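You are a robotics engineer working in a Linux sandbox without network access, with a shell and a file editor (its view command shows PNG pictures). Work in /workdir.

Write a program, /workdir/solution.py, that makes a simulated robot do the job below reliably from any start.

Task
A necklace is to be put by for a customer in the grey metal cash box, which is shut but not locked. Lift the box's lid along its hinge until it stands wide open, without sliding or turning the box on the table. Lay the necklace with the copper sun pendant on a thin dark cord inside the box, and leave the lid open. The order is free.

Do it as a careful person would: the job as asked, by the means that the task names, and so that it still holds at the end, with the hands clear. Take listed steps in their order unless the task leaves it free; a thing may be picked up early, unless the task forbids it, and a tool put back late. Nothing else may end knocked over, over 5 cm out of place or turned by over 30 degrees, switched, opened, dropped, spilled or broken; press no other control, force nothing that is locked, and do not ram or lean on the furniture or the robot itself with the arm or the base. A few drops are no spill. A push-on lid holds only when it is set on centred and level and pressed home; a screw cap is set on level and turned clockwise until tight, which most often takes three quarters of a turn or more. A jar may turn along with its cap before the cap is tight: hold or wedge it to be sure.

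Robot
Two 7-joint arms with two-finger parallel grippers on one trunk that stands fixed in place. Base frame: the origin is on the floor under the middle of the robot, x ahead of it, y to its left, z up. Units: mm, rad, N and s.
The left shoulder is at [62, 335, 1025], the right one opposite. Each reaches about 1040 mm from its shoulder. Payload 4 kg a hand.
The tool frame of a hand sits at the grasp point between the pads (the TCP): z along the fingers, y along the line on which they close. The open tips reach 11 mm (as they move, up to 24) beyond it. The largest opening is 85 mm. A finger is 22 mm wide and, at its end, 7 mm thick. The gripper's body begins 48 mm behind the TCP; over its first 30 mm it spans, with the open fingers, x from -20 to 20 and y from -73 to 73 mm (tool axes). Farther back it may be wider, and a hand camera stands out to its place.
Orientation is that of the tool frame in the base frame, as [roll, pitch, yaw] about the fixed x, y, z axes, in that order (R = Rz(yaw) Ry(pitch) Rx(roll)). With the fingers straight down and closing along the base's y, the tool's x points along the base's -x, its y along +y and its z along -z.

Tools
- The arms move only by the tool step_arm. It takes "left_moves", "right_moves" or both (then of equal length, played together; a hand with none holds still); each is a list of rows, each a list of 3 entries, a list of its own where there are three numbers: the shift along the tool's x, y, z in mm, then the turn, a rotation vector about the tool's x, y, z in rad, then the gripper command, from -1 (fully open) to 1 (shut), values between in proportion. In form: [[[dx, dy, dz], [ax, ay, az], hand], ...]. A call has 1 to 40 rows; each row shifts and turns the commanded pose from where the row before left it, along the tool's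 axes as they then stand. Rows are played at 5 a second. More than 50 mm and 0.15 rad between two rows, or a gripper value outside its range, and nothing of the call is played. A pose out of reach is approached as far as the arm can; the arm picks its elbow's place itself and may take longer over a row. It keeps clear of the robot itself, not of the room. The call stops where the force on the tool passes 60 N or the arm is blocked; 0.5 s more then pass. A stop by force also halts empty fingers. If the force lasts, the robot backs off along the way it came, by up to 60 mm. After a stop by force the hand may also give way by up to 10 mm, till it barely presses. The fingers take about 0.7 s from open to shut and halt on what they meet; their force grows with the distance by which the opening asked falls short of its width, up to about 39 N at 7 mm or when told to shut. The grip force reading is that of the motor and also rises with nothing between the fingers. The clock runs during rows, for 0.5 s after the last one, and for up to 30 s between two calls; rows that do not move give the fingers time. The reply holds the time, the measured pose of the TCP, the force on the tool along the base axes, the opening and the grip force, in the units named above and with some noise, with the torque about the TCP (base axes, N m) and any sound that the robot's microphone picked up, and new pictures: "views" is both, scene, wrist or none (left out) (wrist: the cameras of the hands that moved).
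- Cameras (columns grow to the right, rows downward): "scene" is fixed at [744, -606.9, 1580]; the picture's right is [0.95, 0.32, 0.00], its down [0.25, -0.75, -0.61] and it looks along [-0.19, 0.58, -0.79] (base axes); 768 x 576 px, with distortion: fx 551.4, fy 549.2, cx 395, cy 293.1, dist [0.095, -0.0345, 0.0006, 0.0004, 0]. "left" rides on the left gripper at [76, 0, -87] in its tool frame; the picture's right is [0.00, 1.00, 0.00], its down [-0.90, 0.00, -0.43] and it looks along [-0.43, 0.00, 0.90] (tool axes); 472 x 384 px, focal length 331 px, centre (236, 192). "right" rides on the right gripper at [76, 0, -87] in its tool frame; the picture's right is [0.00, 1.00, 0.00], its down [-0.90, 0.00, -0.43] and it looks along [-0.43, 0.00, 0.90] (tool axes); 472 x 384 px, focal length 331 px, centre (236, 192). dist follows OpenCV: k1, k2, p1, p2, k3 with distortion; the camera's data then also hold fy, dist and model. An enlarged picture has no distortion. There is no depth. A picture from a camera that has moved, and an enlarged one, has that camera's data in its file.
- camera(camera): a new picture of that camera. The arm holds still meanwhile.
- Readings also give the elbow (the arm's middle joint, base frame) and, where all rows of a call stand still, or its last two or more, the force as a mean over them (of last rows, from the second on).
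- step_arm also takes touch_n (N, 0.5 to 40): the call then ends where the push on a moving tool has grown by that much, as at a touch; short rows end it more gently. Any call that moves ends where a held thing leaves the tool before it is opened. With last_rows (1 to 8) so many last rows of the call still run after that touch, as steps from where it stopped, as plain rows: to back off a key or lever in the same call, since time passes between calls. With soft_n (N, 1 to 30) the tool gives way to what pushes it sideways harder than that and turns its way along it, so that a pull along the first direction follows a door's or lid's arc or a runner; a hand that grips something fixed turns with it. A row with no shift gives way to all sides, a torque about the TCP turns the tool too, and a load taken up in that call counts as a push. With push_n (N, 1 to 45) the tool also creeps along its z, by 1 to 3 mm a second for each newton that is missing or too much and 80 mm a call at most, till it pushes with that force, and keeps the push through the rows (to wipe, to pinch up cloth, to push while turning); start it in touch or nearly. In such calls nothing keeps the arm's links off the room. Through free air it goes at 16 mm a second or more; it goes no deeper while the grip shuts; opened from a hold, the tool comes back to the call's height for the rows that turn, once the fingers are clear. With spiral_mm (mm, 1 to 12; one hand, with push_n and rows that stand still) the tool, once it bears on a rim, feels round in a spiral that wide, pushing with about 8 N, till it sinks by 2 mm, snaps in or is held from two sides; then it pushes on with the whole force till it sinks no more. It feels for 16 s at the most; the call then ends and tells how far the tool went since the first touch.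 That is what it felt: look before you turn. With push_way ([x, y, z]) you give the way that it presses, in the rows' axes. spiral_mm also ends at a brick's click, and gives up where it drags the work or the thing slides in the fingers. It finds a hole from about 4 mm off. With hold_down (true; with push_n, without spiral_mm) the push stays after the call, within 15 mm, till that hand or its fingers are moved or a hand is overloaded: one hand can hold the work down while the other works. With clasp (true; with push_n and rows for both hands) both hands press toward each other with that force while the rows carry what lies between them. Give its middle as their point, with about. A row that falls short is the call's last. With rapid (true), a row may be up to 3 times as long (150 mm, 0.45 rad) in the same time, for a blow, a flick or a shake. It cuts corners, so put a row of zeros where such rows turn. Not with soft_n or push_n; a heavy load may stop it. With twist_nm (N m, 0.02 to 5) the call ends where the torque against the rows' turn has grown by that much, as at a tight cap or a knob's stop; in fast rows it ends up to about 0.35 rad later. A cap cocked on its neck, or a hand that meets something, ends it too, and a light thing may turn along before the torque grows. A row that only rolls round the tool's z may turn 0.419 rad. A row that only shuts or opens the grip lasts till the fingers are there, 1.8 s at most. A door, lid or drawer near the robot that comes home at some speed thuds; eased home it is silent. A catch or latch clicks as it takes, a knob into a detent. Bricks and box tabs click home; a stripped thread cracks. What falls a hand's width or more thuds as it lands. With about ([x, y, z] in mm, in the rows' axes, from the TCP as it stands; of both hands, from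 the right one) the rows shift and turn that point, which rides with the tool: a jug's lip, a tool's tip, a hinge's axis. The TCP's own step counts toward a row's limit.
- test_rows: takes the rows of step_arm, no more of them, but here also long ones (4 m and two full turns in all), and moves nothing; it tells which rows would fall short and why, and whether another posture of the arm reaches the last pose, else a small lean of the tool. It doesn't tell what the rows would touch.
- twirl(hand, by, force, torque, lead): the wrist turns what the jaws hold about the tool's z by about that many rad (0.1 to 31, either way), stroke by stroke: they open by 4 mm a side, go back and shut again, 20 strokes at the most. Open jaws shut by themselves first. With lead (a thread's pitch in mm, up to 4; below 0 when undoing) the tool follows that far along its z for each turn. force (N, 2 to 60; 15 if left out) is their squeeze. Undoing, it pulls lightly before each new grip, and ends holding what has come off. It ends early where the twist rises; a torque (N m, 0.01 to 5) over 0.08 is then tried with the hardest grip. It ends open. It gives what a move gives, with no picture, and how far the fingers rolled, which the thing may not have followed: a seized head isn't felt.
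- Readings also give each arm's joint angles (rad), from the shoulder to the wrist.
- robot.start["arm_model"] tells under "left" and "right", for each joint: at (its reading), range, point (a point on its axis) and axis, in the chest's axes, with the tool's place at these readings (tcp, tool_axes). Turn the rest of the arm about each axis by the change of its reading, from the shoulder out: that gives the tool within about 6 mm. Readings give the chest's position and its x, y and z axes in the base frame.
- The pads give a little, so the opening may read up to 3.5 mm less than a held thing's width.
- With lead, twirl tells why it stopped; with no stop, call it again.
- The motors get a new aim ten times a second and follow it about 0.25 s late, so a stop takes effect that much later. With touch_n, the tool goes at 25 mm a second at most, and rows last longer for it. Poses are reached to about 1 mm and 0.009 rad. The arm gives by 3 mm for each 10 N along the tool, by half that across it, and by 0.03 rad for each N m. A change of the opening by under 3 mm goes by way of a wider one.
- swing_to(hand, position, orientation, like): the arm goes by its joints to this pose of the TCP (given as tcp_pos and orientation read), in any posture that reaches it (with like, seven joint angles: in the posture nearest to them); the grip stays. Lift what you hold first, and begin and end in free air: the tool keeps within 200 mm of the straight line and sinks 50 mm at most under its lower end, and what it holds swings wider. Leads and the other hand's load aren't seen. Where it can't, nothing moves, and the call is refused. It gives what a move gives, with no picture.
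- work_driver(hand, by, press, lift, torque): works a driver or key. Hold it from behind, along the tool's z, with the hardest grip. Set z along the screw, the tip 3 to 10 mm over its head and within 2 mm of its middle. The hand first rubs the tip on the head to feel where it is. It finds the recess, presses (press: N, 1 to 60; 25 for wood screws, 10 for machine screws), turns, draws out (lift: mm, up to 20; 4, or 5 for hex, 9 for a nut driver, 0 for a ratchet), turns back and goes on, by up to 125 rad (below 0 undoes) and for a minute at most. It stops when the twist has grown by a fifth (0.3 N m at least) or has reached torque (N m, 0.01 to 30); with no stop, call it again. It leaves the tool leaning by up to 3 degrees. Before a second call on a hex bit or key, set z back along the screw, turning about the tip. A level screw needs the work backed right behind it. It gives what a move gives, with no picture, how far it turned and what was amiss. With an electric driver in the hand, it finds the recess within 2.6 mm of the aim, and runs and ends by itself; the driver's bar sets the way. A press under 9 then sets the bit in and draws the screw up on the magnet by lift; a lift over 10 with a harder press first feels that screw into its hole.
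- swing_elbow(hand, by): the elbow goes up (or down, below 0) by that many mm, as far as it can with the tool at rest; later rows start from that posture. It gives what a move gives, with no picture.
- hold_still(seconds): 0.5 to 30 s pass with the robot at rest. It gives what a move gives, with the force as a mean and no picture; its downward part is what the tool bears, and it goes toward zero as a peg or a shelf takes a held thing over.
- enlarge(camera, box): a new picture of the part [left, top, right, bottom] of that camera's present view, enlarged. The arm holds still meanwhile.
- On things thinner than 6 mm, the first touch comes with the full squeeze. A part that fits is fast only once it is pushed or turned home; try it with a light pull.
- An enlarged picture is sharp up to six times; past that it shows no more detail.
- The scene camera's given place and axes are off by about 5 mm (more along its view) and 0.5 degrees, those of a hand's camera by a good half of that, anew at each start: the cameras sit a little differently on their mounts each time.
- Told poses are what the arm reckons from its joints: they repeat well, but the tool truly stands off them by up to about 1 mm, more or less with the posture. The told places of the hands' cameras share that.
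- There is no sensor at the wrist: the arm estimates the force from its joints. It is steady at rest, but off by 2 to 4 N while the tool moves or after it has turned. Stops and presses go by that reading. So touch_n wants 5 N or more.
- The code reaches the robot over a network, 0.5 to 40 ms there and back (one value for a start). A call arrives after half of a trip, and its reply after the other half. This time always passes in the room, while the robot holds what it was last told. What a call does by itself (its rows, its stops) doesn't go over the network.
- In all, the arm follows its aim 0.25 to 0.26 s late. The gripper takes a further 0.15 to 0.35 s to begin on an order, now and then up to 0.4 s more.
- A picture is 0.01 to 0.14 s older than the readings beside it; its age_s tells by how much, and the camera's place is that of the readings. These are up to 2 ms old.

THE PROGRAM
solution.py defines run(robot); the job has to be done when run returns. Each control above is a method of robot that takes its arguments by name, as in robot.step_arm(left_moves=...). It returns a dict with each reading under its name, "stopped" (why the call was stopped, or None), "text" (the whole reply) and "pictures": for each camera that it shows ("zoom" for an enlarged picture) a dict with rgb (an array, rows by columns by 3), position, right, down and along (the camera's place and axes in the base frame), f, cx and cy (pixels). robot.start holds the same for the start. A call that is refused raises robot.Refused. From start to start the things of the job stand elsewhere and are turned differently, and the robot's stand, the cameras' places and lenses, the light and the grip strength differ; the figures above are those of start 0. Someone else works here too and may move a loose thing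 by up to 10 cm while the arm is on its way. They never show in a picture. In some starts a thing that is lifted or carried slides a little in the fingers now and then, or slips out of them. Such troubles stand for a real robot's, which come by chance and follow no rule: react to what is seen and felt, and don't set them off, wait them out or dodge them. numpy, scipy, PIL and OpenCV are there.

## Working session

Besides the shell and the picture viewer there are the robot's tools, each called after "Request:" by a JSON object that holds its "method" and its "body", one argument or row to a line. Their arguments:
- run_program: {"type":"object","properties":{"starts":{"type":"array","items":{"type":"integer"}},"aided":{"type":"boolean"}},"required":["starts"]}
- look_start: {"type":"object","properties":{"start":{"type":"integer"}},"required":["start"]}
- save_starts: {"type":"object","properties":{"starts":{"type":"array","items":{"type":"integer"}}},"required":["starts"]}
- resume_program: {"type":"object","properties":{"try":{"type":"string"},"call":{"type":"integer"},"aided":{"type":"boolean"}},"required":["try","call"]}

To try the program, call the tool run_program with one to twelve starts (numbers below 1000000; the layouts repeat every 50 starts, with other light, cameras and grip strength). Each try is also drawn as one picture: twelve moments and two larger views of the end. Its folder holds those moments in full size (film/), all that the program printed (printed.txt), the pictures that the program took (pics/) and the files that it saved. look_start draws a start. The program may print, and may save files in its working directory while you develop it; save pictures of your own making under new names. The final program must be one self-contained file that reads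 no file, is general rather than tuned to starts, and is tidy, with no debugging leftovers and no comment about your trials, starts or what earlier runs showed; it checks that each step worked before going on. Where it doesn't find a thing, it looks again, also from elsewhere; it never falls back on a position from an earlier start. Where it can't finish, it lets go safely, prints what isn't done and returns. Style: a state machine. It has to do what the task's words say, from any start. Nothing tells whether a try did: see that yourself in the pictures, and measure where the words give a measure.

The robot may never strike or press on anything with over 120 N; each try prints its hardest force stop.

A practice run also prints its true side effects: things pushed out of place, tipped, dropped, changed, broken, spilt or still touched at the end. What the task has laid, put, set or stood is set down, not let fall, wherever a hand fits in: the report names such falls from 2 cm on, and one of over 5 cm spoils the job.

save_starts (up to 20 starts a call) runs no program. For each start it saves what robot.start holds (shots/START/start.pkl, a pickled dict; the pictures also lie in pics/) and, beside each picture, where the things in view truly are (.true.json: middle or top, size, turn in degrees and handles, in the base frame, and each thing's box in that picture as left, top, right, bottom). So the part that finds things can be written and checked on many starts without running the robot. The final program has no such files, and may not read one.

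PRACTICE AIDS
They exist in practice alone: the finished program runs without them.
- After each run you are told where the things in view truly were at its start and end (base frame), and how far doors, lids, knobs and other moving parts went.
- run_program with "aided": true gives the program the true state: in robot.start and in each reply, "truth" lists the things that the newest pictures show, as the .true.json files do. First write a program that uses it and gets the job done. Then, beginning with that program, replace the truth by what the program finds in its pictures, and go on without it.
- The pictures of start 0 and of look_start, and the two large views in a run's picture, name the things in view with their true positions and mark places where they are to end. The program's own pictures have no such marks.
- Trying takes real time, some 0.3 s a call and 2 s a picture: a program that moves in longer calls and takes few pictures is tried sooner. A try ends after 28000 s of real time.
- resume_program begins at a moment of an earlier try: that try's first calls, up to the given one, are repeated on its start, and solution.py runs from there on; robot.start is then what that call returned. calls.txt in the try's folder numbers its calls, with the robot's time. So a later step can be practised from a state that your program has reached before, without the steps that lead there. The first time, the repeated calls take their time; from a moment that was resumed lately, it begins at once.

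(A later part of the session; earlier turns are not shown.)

```bash
cd /workdir; ls; ls src dev; wc -l src/*.py; cat src/h_job.py
```

```text
__pycache__
dev
pics
runs
shots
solution.py
src
start0
dev:
build.sh
crop.py
dbg.py
g.py
geo.py
kin.py
last.sh
lib0.py
mont.py
rt.py
t_box.py
t_cal.py
t_in.py
t_lay.py
t_neck.py
t_plan.py
t_see.py
t_zoom.py
tab.py
trial.py
vis.py
x1.py
x2.py
x3.py
x4.py
x5.py

src:
a_base.py
b_view.py
c_arm.py
d_box.py
e_seebox.py
f_necklace.py
g_plan.py
h_job.py
   48 src/a_base.py
  155 src/b_view.py
  220 src/c_arm.py
   56 src/d_box.py
  161 src/e_seebox.py
  171 src/f_necklace.py
  207 src/g_plan.py
  288 src/h_job.py
 1306 total

# ---------------------------------------------------------------- the job

OVER_THE_LID = TABLE + 340.0
MOST_VISITS = 8
MOST_SETBACKS = 5


def squeezes_cord(arm):
    return 1.0 < arm.opening < 6.0


def first_of(ways, trouble):
    if not ways:
        raise Failed(trouble)
    return ways[0]


class Job:
    """The state machine. Each state is a method that returns the next state, or None at the end.

    The right hand opens the box and lays the necklace; the left hand picks it up and passes it on.
    """

    def __init__(self, robot):
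        self.robot = robot
        self.left, self.right = Arm(robot, 'left'), Arm(robot, 'right')
        self.box = self.box_view = self.necklace = self.way = None
        self.lid, self.crowded = 0.0, 0.0
        self.carried = self.laid = False
        self.visits = Counter()

    def run(self):
        state = self.find_box
        while state and self.visits[state] < MOST_VISITS:
            self.visits[state] += 1
            try:
                state = state()
            except (Failed, self.robot.Refused) as trouble:
                print(f'{state.__name__}: {trouble}')
                state = self.recover
        self.let_go()
        if not self.lid_open():
            print('Not done: the lid was not seen standing wide open.')
        if not self.laid:
            print('Not done: the necklace was not seen lying in the box.')

    # helpers

    def lid_open(self):
        return self.lid > 92 * DEG

    def let_go(self):
        self.right.retrace()
        self.left.retrace()

    def scene(self):
        picture = self.robot.camera(camera='scene')['pictures']['scene']
        return View(picture, hands=[gripper_parts(*arm.pose, arm.opening) for arm in (self.left, self.right)])

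    def look(self, arm):
        return arm.look([self.left if arm is self.right else self.right])

    @staticmethod
    def hover(arm, spot, offset):
        """Bring the open hand's camera to that offset from a spot of the table."""
        arm.width = OPEN
        arm.travel(arm.viewing_pose(np.append(spot[:2], TABLE), offset), OVER_THE_LID)

    @staticmethod
    def search_spots(arm):
        """Spots that cover the table within an arm's reach, beginning straight ahead of it."""
        inward = -np.sign(arm.chain.shoulder[1]) * LEFT
        return [arm.chain.shoulder + ahead * AHEAD + aside * inward
                for ahead, aside in ((660, 0), (620, 280), (620, -250), (850, 0))]

    def spot_necklace(self, view, middle, reach):
        """The necklace in the left camera's present view, borne out by an enlarged picture; or None."""
        for guess in necklace_guesses(view, middle, reach)[:3]:
            point = guess.at(PINCH_AT)[0]
            for necklace in necklace_guesses(self.left.enlarged(view, point, 100), point, 150)[:1]:
                note('necklace', guess.score, necklace.score, necklace.at(PINCH_AT)[0])
                if necklace.score > 2.12:
                    return necklace
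        return None

    # states

    def find_box(self):
        """See where the box and its lid stand, and go on with whatever is still to do."""
        guess = self.box or box_guesses([self.look(self.right), self.scene()], Box.WALL + Box.LID - 1)[0]
        self.hover(self.left, self.search_spots(self.left)[0], 420 * UP)
        for spot in [guess.middle] + self.search_spots(self.right):
            for height in (460, 420) if self.box else (420, 450):
                self.hover(self.right, spot, height * UP)
                view = self.look(self.right)
                box, lid, share = see_box(view, self.box)
                note('box', box.values, lid / DEG, share)
                if share > (0.6 if lid else 0.7) and np.linalg.norm((box.middle - spot)[:2]) < 60:
                    self.box, self.box_view, self.lid = box, view, lid
                    if not self.lid_open():
                        return self.approach_lid
                    return self.check_inside if self.carried else self.find_necklace
                if share < 0.45:
                    break
                spot = box.middle
        raise Failed('the cash box was not found')

    def approach_lid(self):
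        arm = self.right
        ways = reachable(arm, [*handle_ways(self.box, self.lid), *lip_ways(self.box, self.lid)])
        tried = self.visits[self.approach_lid] - 1
        for way in (ways[tried:] + ways[:tried])[:5]:
            arm.width = way.opening
            arm.travel(way.poses[0], OVER_THE_LID if self.lid else TABLE + 250, way.posture)
            view = self.look(arm)
            box = fit_box([view, self.box_view], self.box, self.lid)
            note('near', way.name, way.rank, edge_share(view, box, self.lid), box.offset(self.box))
            if not self.lid and (edge_share(view, box, self.lid) < 0.5 or box.offset(self.box) > 6):
                raise Failed('the box is not where it was')
            way.poses = box.carried(way.poses, self.box)
            if arm.can_follow(way.poses):
                self.box, self.way = box, way
                return self.lift_handle if way.name == 'handle' else self.lift_lip
        raise Failed('no way to lift the lid is in reach')

    def lift_handle(self):
        """The grip is light, and loose once a pad bears the handle, so that it cannot drag the box."""
        arm, poses = self.right, self.way.poses
        arm.move(poses[1:2], step=15)
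        if not self.lid:
            arm.grip(4.0, rows=4)
            if not 5.5 < arm.opening < 12:
                raise Failed('the handle is not between the fingers')
            arm.move(poses[2:11], step=12)
        arm.grip(15.0)
        arm.move(poses[2 if self.lid else 11:], step=12)
        arm.trail = []
        return self.find_box

    def lift_lip(self):
        arm, poses = self.right, self.way.poses
        arm.move(poses[1:2], step=15)
        arm.move(poses[2:8], step=4)
        arm.move(poses[8:], step=12)
        arm.trail = []
        return self.find_box

    def find_necklace(self):
        for spot in self.search_spots(self.left):
            self.hover(self.left, spot, (420 - 25 * (self.visits[self.find_necklace] - 1)) * UP)
            view = self.look(self.left)
            self.necklace = self.spot_necklace(view, spot, 330)
            if self.necklace:
                self.crowded = crowding(view, *self.necklace.at(PINCH_AT))
                return self.approach_cord
        raise Failed('the necklace was not found')

    def approach_cord(self):
        pinch, take = picking_ways(self.left, self.right, self.necklace, self.crowded)
        self.left.travel(pinch.poses[0], TABLE + 200, pinch.posture)
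        self.right.width = take.opening
        self.right.travel(take.poses[0], OVER_THE_LID, take.posture)
        point = self.necklace.at(PINCH_AT)[0]
        found = first_of(necklace_guesses(self.look(self.left), point, 200), 'the necklace is gone')
        note('again', found.score, found.at(PINCH_AT)[0], self.crowded)
        if max(np.linalg.norm(found.sun - self.necklace.sun), np.linalg.norm(found.at(PINCH_AT)[0] - point)) > 15:
            raise Failed('the necklace is not where it was')
        self.necklace = found
        return self.pinch_cord

    def pinch_cord(self):
        pinch, self.way = picking_ways(self.left, self.right, self.necklace, self.crowded)
        arm, poses = self.left, pinch.poses
        arm.width = pinch.opening
        arm.move(poses[1:2], step=25)
        arm.move(poses[2:3], step=10)
        for _ in range(3):
            arm.attempt(poses[3:4], step=3, touch_n=5)
            note('touch', arm.pose[0] - poses[3][0])
            if (arm.pose[0] + arm.pose[1] @ PAD_CORNER)[2] < TABLE + 1.5:
                break
            arm.grip(9.0)
        arm.attempt([arm.shifted(-2.5 * UP)], pressing=True)
        arm.grip(SHUT, pressing=True)
        for part in (poses[4:5], poses[5:]):
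            arm.move(part, step=8, turn=0.1)
            note('lifted', arm.opening)
            if not squeezes_cord(arm):
                raise Failed('the cord is not between the fingers')
        return self.take_over

    def take_over(self):
        giver, taker = self.left, self.right
        taker.move(self.way.poses[1:], step=22)
        taker.grip(SHUT, rows=4)
        for _ in range(2):
            if squeezes_cord(taker):
                taker.grip(10.0)
                taker.move([taker.shifted(6 * taker.aim[1][:, 2])])
                taker.grip(SHUT)
        if not cord_in_hand(self.look(taker), taker.pose):
            raise Failed('the right hand has not got the cord')
        giver.grip(20.0)
        giver.trail, back = [], -giver.aim[1][:, 2]
        giver.move([giver.shifted(40 * UP + 30 * back), giver.shifted(120 * UP + 60 * back + 180 * LEFT)])
        giver.trail = []
        taker.move([taker.raised(taker.shifted(-50 * taker.aim[1][:, 0]), TABLE + height) for height in (130, 210)], step=15)
        return self.carry

    def carry(self):
        self.carried = True
        self.right.move(carrying_poses(self.right, self.box), step=30, turn=0.1)
        box, lid, share = see_box(self.look(self.right), self.box)
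        note('over', box.offset(self.box), lid / DEG, share)
        if share < 0.5 or lid < 92 * DEG:
            raise Failed('the open box is not under the hand')
        if box.offset(self.box) > 8:
            self.box = box
            return self.carry
        return self.see_it_hang

    def see_it_hang(self):
        """The left camera finds how the pendant hangs, from three sides."""
        arm, watcher = self.right, self.left
        hold, tail = arm.pose[0] + arm.pose[1] @ CRADLE, unit(arm.pose[1][:, 0] * [1, 1, 0])
        target, views = hold - 90 * tail - 60 * UP, []
        toward = unit((watcher.chain.shoulder - target) * [1, 1, 0])
        watcher.width = OPEN
        for bearing, height in ((-50, 110), (-30, 170), (-8, 110)):
            offset = 240 * rotation(UP * bearing * DEG) @ toward + height * UP
            watcher.travel(watcher.viewing_pose(target, offset), OVER_THE_LID)
            views.append(watcher.enlarged(watcher.look(), target, 110))
        sun = hanging_sun(views, hold, tail)
        if sun is None:
            raise Failed('the necklace does not hang from the hand')
        self.hover(watcher, self.search_spots(watcher)[0], 420 * UP)
        ways = list(laying_ways(arm, self.box, (sun - hold) @ hanging_axes(arm.pose[1])))
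        self.way = first_of(reachable(arm, ways, arm.posture), 'no way into the box is in reach')
        return self.lay_down

    def lay_down(self):
        arm, poses = self.right, self.way.poses
        arm.move(poses[:-4], step=20, turn=0.1)
        arm.move(poses[-4:], step=8)
        arm.grip(self.way.opening)
        arm.move([arm.shifted(60 * UP), poses[-5], poses[-6]], step=25)
        arm.trail = []
        return self.find_box

    def check_inside(self):
        views = []
        for side in (-1, 1):
            self.hover(self.right, self.box.middle, 380 * UP + side * 55 * self.box.axes[:, 0])
            views.append(self.look(self.right))
        self.necklace = necklace_in_box(views, self.box)
        if not self.necklace:
            print('check_inside: the necklace is not in the box')
            return self.find_necklace
        heights = self.necklace.cord[self.necklace.clarity > 0.4, 2] - self.box.table
        note('inside', self.box.beyond_walls(self.necklace.sun), heights.round()[::3])
        self.laid = np.sum(heights > Box.WALL / 2) < 3
        return None if self.laid else self.seat_necklace

    def seat_necklace(self):
        arm = self.right
        way = first_of(reachable(arm, list(seating_ways(arm, self.box, self.necklace))), 'the cord in the box is out of reach')
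        arm.width = way.opening
        arm.travel(way.poses[0], OVER_THE_LID, way.posture)
        arm.move(way.poses[1:2], step=25)
        arm.move(way.poses[2:3], step=8)
        arm.grip(SHUT)
        note('seat', arm.opening); side(self, self.box.middle + 50 * UP, 2.5)
        arm.move(way.poses[3:6], step=6, turn=0.06)
        note('seat', arm.opening); side(self, self.box.middle + 50 * UP, 2.5)
        arm.grip(way.opening)
        arm.move(way.poses[6:], step=25)
        arm.trail = []
        return self.find_box

    def recover(self):
        """Undo what the hands had begun, then look at everything anew."""
        self.let_go()
        return self.find_box if self.visits[self.recover] <= MOST_SETBACKS else None


def run(robot):
    Job(robot).run()
```

```bash
cd /workdir; cat src/a_base.py src/b_view.py src/c_arm.py src/d_box.py
```

```text
"""Open the cash box and lay the copper sun necklace in it.

Units are mm, rad and N, in the robot's base frame unless said otherwise.
"""
import itertools
from collections import Counter
from dataclasses import dataclass
from functools import cached_property

import cv2
import numpy as np
from scipy.optimize import least_squares
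from scipy.spatial.transform import Rotation

AHEAD, LEFT, UP = np.eye(3)
DEG = np.pi / 180


# ---------------------------------------------------------------- geometry

def unit(v):
    v = np.asarray(v, float)
    return v / np.maximum(np.linalg.norm(v, axis=-1, keepdims=True), 1e-9)


def rotation(vector):
    return cv2.Rodrigues(np.array(vector, float))[0]


def rotation_vector(matrix):
    return Rotation.from_matrix(matrix).as_rotvec()


def heading(angle):
    return np.array([np.cos(angle), np.sin(angle), 0.0])


def tool_frame(z, x):
    """Tool axes with the fingers along z and the camera on the side of x."""
    z = unit(z)
    x = unit(x - z * np.dot(x, z))
    return np.column_stack([x, np.cross(z, x), z])


def finger_reach(opening):
    """How far the fingertips stand beyond the TCP; they swing on 57 mm links."""
    return np.sqrt(57.15 ** 2 - (opening / 2 - 6) ** 2) - 33.0


# ---------------------------------------------------------------- pictures

def sample(image, pixels):
    """The image's values at the pixels; zero outside of it."""
    flat = np.asarray(pixels, np.float32).reshape(-1, 2)
    rows = np.pad(flat, ((0, 512 - len(flat) % 512), (0, 0))).reshape(-1, 512, 2)
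    values = cv2.remap(image, rows, None, cv2.INTER_LINEAR).reshape((-1,) + image.shape[2:])
    return values[:len(flat)].reshape(np.shape(pixels)[:-1] + image.shape[2:])


class View:
    """A picture with its camera, corrected by the error of the camera's mount."""

    def __init__(self, picture, mount=None, hands=()):
        self.picture = picture
        self.rgb = np.asarray(picture['rgb'], np.float32)
        self.size = np.array(self.rgb.shape[1::-1])
        self.focal = np.array([picture['f'], picture.get('fy', picture['f'])])
        self.centre = np.array([picture['cx'], picture['cy']]) - 0.5
        self.hands = hands
        self.log = np.log(self.rgb + 12)
        self.remount(np.zeros(6) if mount is None else mount)

    def remount(self, mount):
        axes = np.array([self.picture[k] for k in ('right', 'down', 'along')], float)
        self.position = np.asarray(self.picture['position'], float) + mount[:3] @ axes
        self.axes = rotation(mount[3:]).T @ axes

    def depth(self, points):
        return (points - self.position) @ self.axes[2]

    def project(self, points):
        local = (np.asarray(points, float) - self.position) @ self.axes.T
        flat = local[..., :2] / np.maximum(local[..., 2:], 1.0)
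        if 'dist' in self.picture:
            k1, k2, p1, p2, k3 = self.picture['dist']
            x, y = flat[..., 0], flat[..., 1]
            r = np.minimum(x * x + y * y, 1.5)
            gain = 1 + r * (k1 + r * (k2 + r * k3))
            flat = np.stack([x * gain + 2 * p1 * x * y + p2 * (r + 2 * x * x),
                             y * gain + p1 * (r + 2 * y * y) + 2 * p2 * x * y], -1)
        return self.centre + self.focal * flat

    def ray(self, pixel):
        return unit(np.append((np.asarray(pixel) - self.centre) / self.focal, 1) @ self.axes)

    @cached_property
    def free(self):
        """1 where no gripper hides the room."""
        mask = np.ones(self.rgb.shape[:2], np.uint8)
        for part in itertools.chain(*self.hands):
            seen = part[self.depth(part) > 15]
            if len(seen) > 2:
                cv2.fillConvexPoly(mask, cv2.convexHull(self.project(seen).round().astype(np.int32)), 0)
        return cv2.erode(mask, np.ones((5, 5), np.uint8), borderValue=0).astype(np.float32)

    @cached_property
    def white(self):
        """The logarithmic colour of the table, which is the brightest thing in view."""
        colours = self.log[self.free > 0]
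        return np.median(colours[colours.sum(1) >= np.percentile(colours.sum(1), 80)], 0)

    @cached_property
    def tint(self):
        return self.log - self.white

    def outline(self, lines, spacing):
        """Points on the visible outline of lines (from, to, radius, outward), and the outward way there."""
        points, outward = [], []
        for start, end, radius, side in lines:
            count = max(2, int(np.linalg.norm(end - start) / spacing + 0.01))
            along = start + np.outer((np.arange(count) + 0.5) / count, end - start)
            normal = unit(np.cross(end - start, start - self.position))
            normal = normal if normal @ side >= 0 else -normal
            points.append(along + radius * normal)
            outward.append(np.tile(np.concatenate([normal, unit(end - start)]), (count, 1)))
        return np.vstack(points), np.vstack(outward)

    def edge_pixels(self, points, ways):
        """Pixels of outline points, and the outline's outward normal in the picture."""
        pixels = self.project(points)
        normals = unit(self.project(points + ways[:, 3:]) - pixels)[:, ::-1] * [1, -1]
        sign = np.sum((self.project(points + ways[:, :3]) - pixels) * normals, 1)
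        return pixels, normals * np.where(sign < 0, -1, 1)[:, None]

    def find_edges(self, pixels, normals, reach, brighter_outside=False):
        """The strongest step within reach along each normal: its pixel and its strength."""
        steps = np.arange(-reach - 1, reach + 1.01, 0.5)
        tangents = normals[:, ::-1] * [1, -1]
        grid = (pixels[:, None, None] + steps[None, :, None, None] * normals[:, None, None]
                + np.array([-1.5, 0, 1.5])[None, None, :, None] * tangents[:, None, None])
        profile = sample(self.rgb, grid).mean((2, 3))
        rise = profile[:, 4:] - profile[:, :-4]
        rise = np.maximum(rise, 0) if brighter_outside else np.abs(rise)
        best = np.clip(rise.argmax(1), 1, rise.shape[1] - 2)
        low, top, high = (rise[np.arange(len(rise)), best + k] for k in (-1, 0, 1))
        fine = np.clip((high - low) / np.maximum(2 * (2 * top - low - high), 1e-3), -1, 1)
        strength = np.where(top >= np.maximum(low, high), top / (profile.mean(1) + 15), 0)
        return pixels + (steps[best + 2] + 0.5 * fine)[:, None] * normals, strength


def finger_lines(position, axes, opening):
    """The edges of the two pads that a hand's own camera sees against the room."""
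    tip, lines = finger_reach(opening), []
    for side in (-1, 1):
        inner, outer = side * opening / 2, side * (opening / 2 + 7)
        lines += [((6.5, inner, tip), (-6.5, inner, tip), 0, (0, -side, 1)),
                  ((-10, inner, tip - 5), (-10, inner, tip - 28), 0, (-1, -side, 0)),
                  ((7.8, inner + side, tip - 3), (7.8, outer - side, tip - 3), 3, (1, 0, 1))]
    return [(position + axes @ a, position + axes @ b, radius, axes @ out) for a, b, radius, out in lines]


def gripper_parts(position, axes, opening):
    """Corner points of convex pieces that enclose a gripper."""
    tip, half, parts = finger_reach(opening), opening / 2, []
    for side in (-1, 1):
        pad = [(half - 0.5, tip + 0.5), (half + 8, tip + 0.5), (half + 8, tip - 40), (half - 0.5, tip - 40)]
        back = [(half, tip - 8), (half + 8, tip - 8), (half + 15, tip - 16), (half + 20, tip - 40), (half, tip - 40)]
        links = [(half, tip - 36), (half + 22, tip - 34), (half / 2 + 54, -45), (half / 2 + 54, -60), (half / 2, -60)]
        for shape, width in ((pad, 11.5), (back, 9), (links, 20)):
            parts.append([(x, side * y, z) for x in (-width, width) for y, z in shape])
    return [position + np.array(part) @ axes.T for part in parts]


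def fit_mount(shots):
    """The error of a hand camera's mount, from where the pads show in (view, pad edges) pairs."""
    first, lines = shots[0]
    shade = cv2.GaussianBlur(np.mean([view.log.mean(2) for view, _ in shots], 0), (0, 0), 1.5)
    slope = np.dstack(np.gradient(shade)[::-1])
    first.remount(np.zeros(6))
    points, ways = first.outline(lines, 1.0)
    normals = first.edge_pixels(points, ways)[1]
    shifts = np.array(list(itertools.product(np.arange(-8, 8.1, 0.8), repeat=3)))
    rise = (sample(slope, first.project(points - (shifts @ first.axes)[:, None])) * normals).sum(2)
    mount = np.append(shifts[np.tanh(rise / 0.1).sum(1).argmax()], np.zeros(3))
    for reach in (3, 2):
        found = []
        for view, lines in shots:
            view.remount(mount)
            pixels, normals = view.edge_pixels(*view.outline(lines, 1.0))
            edges, strength = view.find_edges(pixels, normals, reach, brighter_outside=True)
            found.append((edges, normals, np.clip(strength / 0.4, 0, 1)))

        def misfit(guess):
            terms = [guess / [2.5, 2.5, 3.5, 0.002, 0.002, 0.004]]
            for (view, lines), (edges, normals, weight) in zip(shots, found):
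                view.remount(guess)
                off = ((view.project(view.outline(lines, 1.0)[0]) - edges) * normals).sum(1)
                terms.append(weight * np.arcsinh(off / 0.3) * 0.6 / np.sqrt(len(shots)))
            return np.concatenate(terms)

        mount = least_squares(misfit, mount, x_scale=[1, 1, 1, 0.01, 0.01, 0.01]).x
    return mount


# ---------------------------------------------------------------- arms

HAND_LENGTH = 310.0        # from the wrist's centre to the TCP
OPEN, SHUT = 85.0, 0.0


class Failed(Exception):
    """A step did not work out."""


class Chain:
    """The kinematics of one arm, for many postures at once."""

    def __init__(self, start, side):
        model = start['arm_model'][side]
        origin, chest = np.array(start['chest position']), np.array(start['chest axes'])
        self.rest, self.limits = np.array(model['at']), np.array(model['range']).T
        self.points, self.axes = model['point'] @ chest + origin, unit(model['axis'] @ chest)
        self.tcp, self.tool = model['tcp'] @ chest + origin, (model['tool_axes'] @ chest).T
        self.shoulder = self.points[1]

    def forward(self, postures):
        """TCP, tool axes, and a point and the axis of each joint."""
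        turn, shift, points, axes = np.eye(3)[None], np.zeros((len(postures), 3)), [], []
        for point, axis, angles in zip(self.points, self.axes, (postures - self.rest).T):
            points.append(turn @ point + shift)
            turn = turn @ Rotation.from_rotvec(np.outer(angles, axis)).as_matrix()
            axes.append(turn @ axis)
            shift = points[-1] - turn @ point
        return turn @ self.tcp + shift, turn @ self.tool, np.stack(points, 1), np.stack(axes, 1)

    def solve(self, postures, positions, tools, rounds):
        """Postures for the poses, drawn away from the joints' limits, and the room that they leave."""
        low, high = self.limits
        for _ in range(rounds):
            tcp, tool, points, axes = self.forward(postures)
            error = np.hstack([(positions - tcp) / 300, rotation_vector(tools @ tool.swapaxes(1, 2))])
            jacobian = np.dstack([np.cross(axes, tcp[:, None] - points) / 300, axes]).swapaxes(1, 2)
            inverse = np.linalg.solve(jacobian @ jacobian.swapaxes(1, 2) + 1e-3 * np.eye(6), jacobian)
            share = (2 * postures - low - high) / (high - low)
            wish = -0.3 * share * [0, 0, 1, 0, 0.2, 0, 0] - 0.15 * share ** 7
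            rest = error - np.einsum('nij,nj->ni', jacobian, wish)
            step = wish + np.einsum('nij,ni->nj', inverse, rest)
            postures = np.clip(postures + step / np.maximum(1, 2 * np.abs(step).max(1, keepdims=True)), low, high)
        room = np.minimum(postures - low - [0, 0, 0, 0.15, 0, 0, 0], high - postures).min(1)
        return postures, room - 10 * np.maximum(np.linalg.norm(error, axis=1) - 0.015, 0)

    def rate(self, paths, posture=None):
        """For each path of poses: the least room (rad) to a joint's limit, and the posture to begin in."""
        seeds = [posture] if posture is not None else [
            (self.rest[0], 0.7, 0, 1.4, 0, bend, roll) for bend in (1.0, -0.7) for roll in (-2, 0, 2)]
        postures, room, first = np.tile(seeds, (len(paths), 1)), np.inf, None
        for poses in zip(*paths):
            positions, tools = (np.repeat(part, len(seeds), 0) for part in zip(*poses))
            postures, here = self.solve(postures, positions, tools, 25 if first is None else 6)
            room = np.minimum(room, here)
            first = postures if first is None else first
        ease = (np.minimum(room, 0.3) - 0.02 * np.abs(first[:, [2, 4]]).sum(1)).reshape(len(paths), -1)
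        best = ease.argmax(1) + len(seeds) * np.arange(len(paths))
        return room[best], first[best]

    def within_reach(self, position, tool, longest=690.0):
        """The pose, leant about the TCP as little as lets the wrist be neither too near nor too far."""
        line = position - self.shoulder
        span = np.linalg.norm(line)
        wrist = np.linalg.norm(line - HAND_LENGTH * tool[:, 2])
        now, wanted = (np.arccos(np.clip((span ** 2 + HAND_LENGTH ** 2 - d ** 2) / (2 * span * HAND_LENGTH), -1, 1))
                       for d in (wrist, np.clip(wrist, 390, longest)))
        return position, rotation(unit(np.cross(line, tool[:, 2])) * (wanted - now)) @ tool


def distance(first, last):
    """How far two poses are apart; a hundredth of a radian counts as a millimetre."""
    return max(np.linalg.norm(last[0] - first[0]), 100 * np.linalg.norm(rotation_vector(first[1].T @ last[1])))


def between(first, last, step, turn):
    """Poses that lead from the first to the last in steps no longer than given."""
    shift, swing = last[0] - first[0], rotation_vector(first[1].T @ last[1])
    count = max(1, int(np.ceil(max(np.linalg.norm(shift) / step, np.linalg.norm(swing) / turn))))
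    return [(first[0] + shift * k / count, first[1] @ rotation(swing * k / count)) for k in range(1, count + 1)]


class Arm:
    """One arm: its latest readings, its moves and its camera."""

    def __init__(self, robot, side):
        self.robot, self.side, self.chain = robot, side, Chain(robot.start, side)
        self.read(robot.start)
        self.aim, self.width = self.pose, OPEN
        self.trail = []        # poses and openings since the hand was last free of the work
        self.shots, self.mount = [], np.zeros(6)
        picture = self.look().picture
        self.eye = (picture['position'] - self.pose[0]) @ self.pose[1]
        self.gaze = picture['along'] @ self.pose[1]

    def read(self, reply):
        self.stopped = reply['stopped']
        reading = {key[len(self.side) + 1:]: value for key, value in reply.items() if key.startswith(self.side)}
        self.pose = np.array(reading['tcp_pos']), Rotation.from_euler('xyz', reading['orientation']).as_matrix()
        self.posture = np.array(reading['joint angles'])
        self.opening = reading['opening']

    def rows(self, poses, step=40.0, turn=0.14):
        """Pairs of a row for step_arm and the pose that it leads to."""
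        rows, (position, tool) = [], self.aim
        for goal in poses:
            for pose in between((position, tool), goal, step, turn):
                shift, swing = (pose[0] - position) @ tool, rotation_vector(tool.T @ pose[1])
                rows.append(([shift.tolist(), swing.tolist(), 1 - 2 * self.width / OPEN], pose))
                position, tool = pose
        return rows

    def can_follow(self, poses):
        """Whether the robot itself finds the poses in reach from where it stands."""
        rows = [row for row, _ in self.rows(poses, 400, 1.0)]
        try:
            return 'every row is in reach' in self.robot.test_rows(**{self.side + '_moves': rows})['text']
        except self.robot.Refused:
            return False

    def attempt(self, poses, step=40.0, turn=0.14, pressing=False, **options):
        """Go through the poses; tells whether the last was reached without a stop."""
        rows = self.rows(poses, step, turn)
        for first in range(0, len(rows), 40):
            moves, aims = zip(*rows[first:first + 40])
            self.read(self.robot.step_arm(**{self.side + '_moves': list(moves)}, **options))
            passed = [self.aim, *aims]
            offs = [distance(self.pose, aim) for aim in passed]
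            self.trail += [(aim, self.width) for aim in passed[:np.argmin(offs) + 1]]
            self.aim = self.pose if self.stopped or offs[-1] > (12 if pressing else 1.8) else aims[-1]
            if self.stopped or offs[-1] > 12:
                return False
        return True

    def move(self, poses, step=40.0, turn=0.14, **options):
        if not self.attempt(poses, step, turn, **options):
            raise Failed(f'the {self.side} arm stopped: {self.stopped or "out of reach"}')

    def shifted(self, shift):
        return self.aim[0] + shift, self.aim[1]

    def grip(self, width, rows=3, pressing=False):
        self.width = width
        self.attempt([self.aim] * rows, pressing=pressing)

    def retrace(self):
        """Undo an unfinished step: go back along the trail, with the opening that the fingers had there."""
        for width, steps in itertools.groupby(self.trail[::-1], key=lambda step: step[1]):
            self.grip(width)
            self.attempt([pose for pose, _ in steps], step=15)
        self.trail = []

    def raised(self, pose, height):
        """The pose lifted to the height, within reach."""
        return self.chain.within_reach(pose[0] + UP * max(0, height - pose[0][2]), pose[1])

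    def swing(self, pose, posture):
        """Go through free air to the pose, ending in the posture."""
        way = between(self.aim, pose, 80, 0.3)
        reached = self.posture[None]
        for position, tool in way:
            reached = self.chain.solve(reached, position[None], tool[None], 6)[0]
        if np.abs(reached - posture).max() < 0.6 and self.can_follow([pose]) and self.attempt([pose]):
            if np.abs(self.posture - posture).max() < 1.0:
                return
        try:
            self.read(self.robot.swing_to(hand=self.side, position=pose[0].tolist(), like=posture.tolist(),
                                          orientation=Rotation.from_matrix(pose[1]).as_euler('xyz').tolist()))
        except self.robot.Refused as refusal:
            if not self.can_follow([pose]):
                raise Failed(f'the {self.side} arm cannot get there: {refusal}') from refusal
        self.aim = self.pose
        if self.stopped:
            raise Failed(f'the {self.side} arm stopped: {self.stopped}')
        self.move([pose])

    def travel(self, pose, height, posture=None):
        """With an empty hand, rise to the height, go over the pose and come down to it."""
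        over = self.raised(pose, height)
        if posture is None:
            room, postures = self.chain.rate([[over, pose]])
            if room[0] < 0:
                raise Failed(f'the {self.side} arm cannot reach {pose[0].round()}')
        else:
            postures = self.chain.solve(posture[None], over[0][None], over[1][None], 12)[0]
        far = np.linalg.norm(pose[0] - self.aim[0]) > 150 or np.abs(postures[0] - self.posture).max() > 1.0
        height = height if far else min(height, pose[0][2])
        try:
            if self.aim[0][2] < height - 20:
                self.move([self.raised(self.aim, height)])
            if far:
                self.swing(over, postures[0])
            self.move([pose])
        finally:
            self.trail = []

    def viewing_pose(self, target, offset):
        """The pose with the camera at that offset from the target, looking at it from beyond the hand."""
        outward = unit((target - self.chain.shoulder) * [1, 1, 0])
        tool = tool_frame(-offset, outward + 5 * UP) @ tool_frame(self.gaze, AHEAD).T
        return self.chain.within_reach(target + offset - tool @ self.eye, tool)

    def look(self, others=()):
        """A new view from the hand's camera; the first ones with open fingers also fix its mount."""
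        picture = self.robot.camera(camera=self.side)['pictures'][self.side]
        if self.opening > 80 and len(self.shots) < 4:
            self.shots.append((View(picture), finger_lines(*self.pose, self.opening)))
            self.mount = fit_mount(self.shots)
        return View(picture, self.mount, [gripper_parts(*arm.pose, arm.opening) for arm in (self, *others)])

    def enlarged(self, view, point, reach):
        """The part of the present view within reach of the point, enlarged."""
        half = view.size * np.clip(reach * view.focal[1] / max(view.depth(point), 1) / view.size[1], 0.09, 0.45)
        middle = np.clip(view.project(point), half, view.size - half)
        box = np.concatenate([middle - half, middle + half]).round().astype(int).tolist()
        close = View(self.robot.enlarge(camera=self.side, box=box)['pictures']['zoom'], self.mount, view.hands)
        close.white = view.white
        return close

# ---------------------------------------------------------------- the cash box

TABLE = 750.0              # the height of its top
EDGE_RADIUS = 2.0


class Box:
    """The cash box. Its own axes start at the hinge's middle and run to the front, along the hinge and up."""

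    DEPTH, HALF, WALL, LID, FLOOR = 151.0, 125.0, 55.0, 25.5, 3.0
    BAR = np.array([76.0, 0.0, 44.0])
    WIDE_OPEN = 100 * DEG

    def __init__(self, x, y, table, facing):
        self.values = np.array([x, y, table, facing])
        self.middle, self.table, self.facing = self.values[:3], table, facing
        self.axes = rotation(UP * facing)
        self.hinge = self.middle + self.axes @ [-76, 0, self.WALL]

    def lid_axes(self, angle):
        return self.axes @ rotation(-LEFT * angle)

    def place(self, points, angle=0.0):
        """Points of the box, or of its lid at that angle, in the base frame."""
        return self.hinge + np.asarray(points, float) @ self.lid_axes(angle).T

    def local(self, points, angle=0.0):
        return (points - self.hinge) @ self.lid_axes(angle)

    def turned_round(self):
        return Box(*self.values + [0, 0, 0, np.pi])

    def beyond_walls(self, points):
        """How far outside of the box the points lie, seen from above; below zero inside."""
        return (np.abs((points - self.middle) @ self.axes)[..., :2] - [self.DEPTH / 2, self.HALF]).max(-1)

    def offset(self, other):
        """How far a corner lies from where the other has it."""
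        corners = list(itertools.product((0, self.DEPTH), (-self.HALF, self.HALF), (0,)))
        return np.linalg.norm((self.place(corners) - other.place(corners))[:, :2], axis=1).max()

    def carried(self, poses, other):
        """Poses that were planned at the other box, moved along to this one."""
        return [(self.place(other.local(position)), self.axes @ other.axes.T @ tool) for position, tool in poses]

    def clearance(self, points, angle):
        """The distance of each point from the walls and from the lid at that angle."""
        def outside(local, low, high):
            beyond = np.maximum(np.array(low) - local, local - high)
            return np.linalg.norm(np.maximum(beyond, 0), axis=1) + np.minimum(beyond.max(1), 0)

        local = self.local(points)
        walls = np.hypot(outside(local[:, :2], (1, -self.HALF), (self.DEPTH, self.HALF)), np.maximum(local[:, 2], 0))
        return np.minimum(walls, outside(self.local(points, angle), (1, -self.HALF, 0), (self.DEPTH, self.HALF, self.LID)))
```

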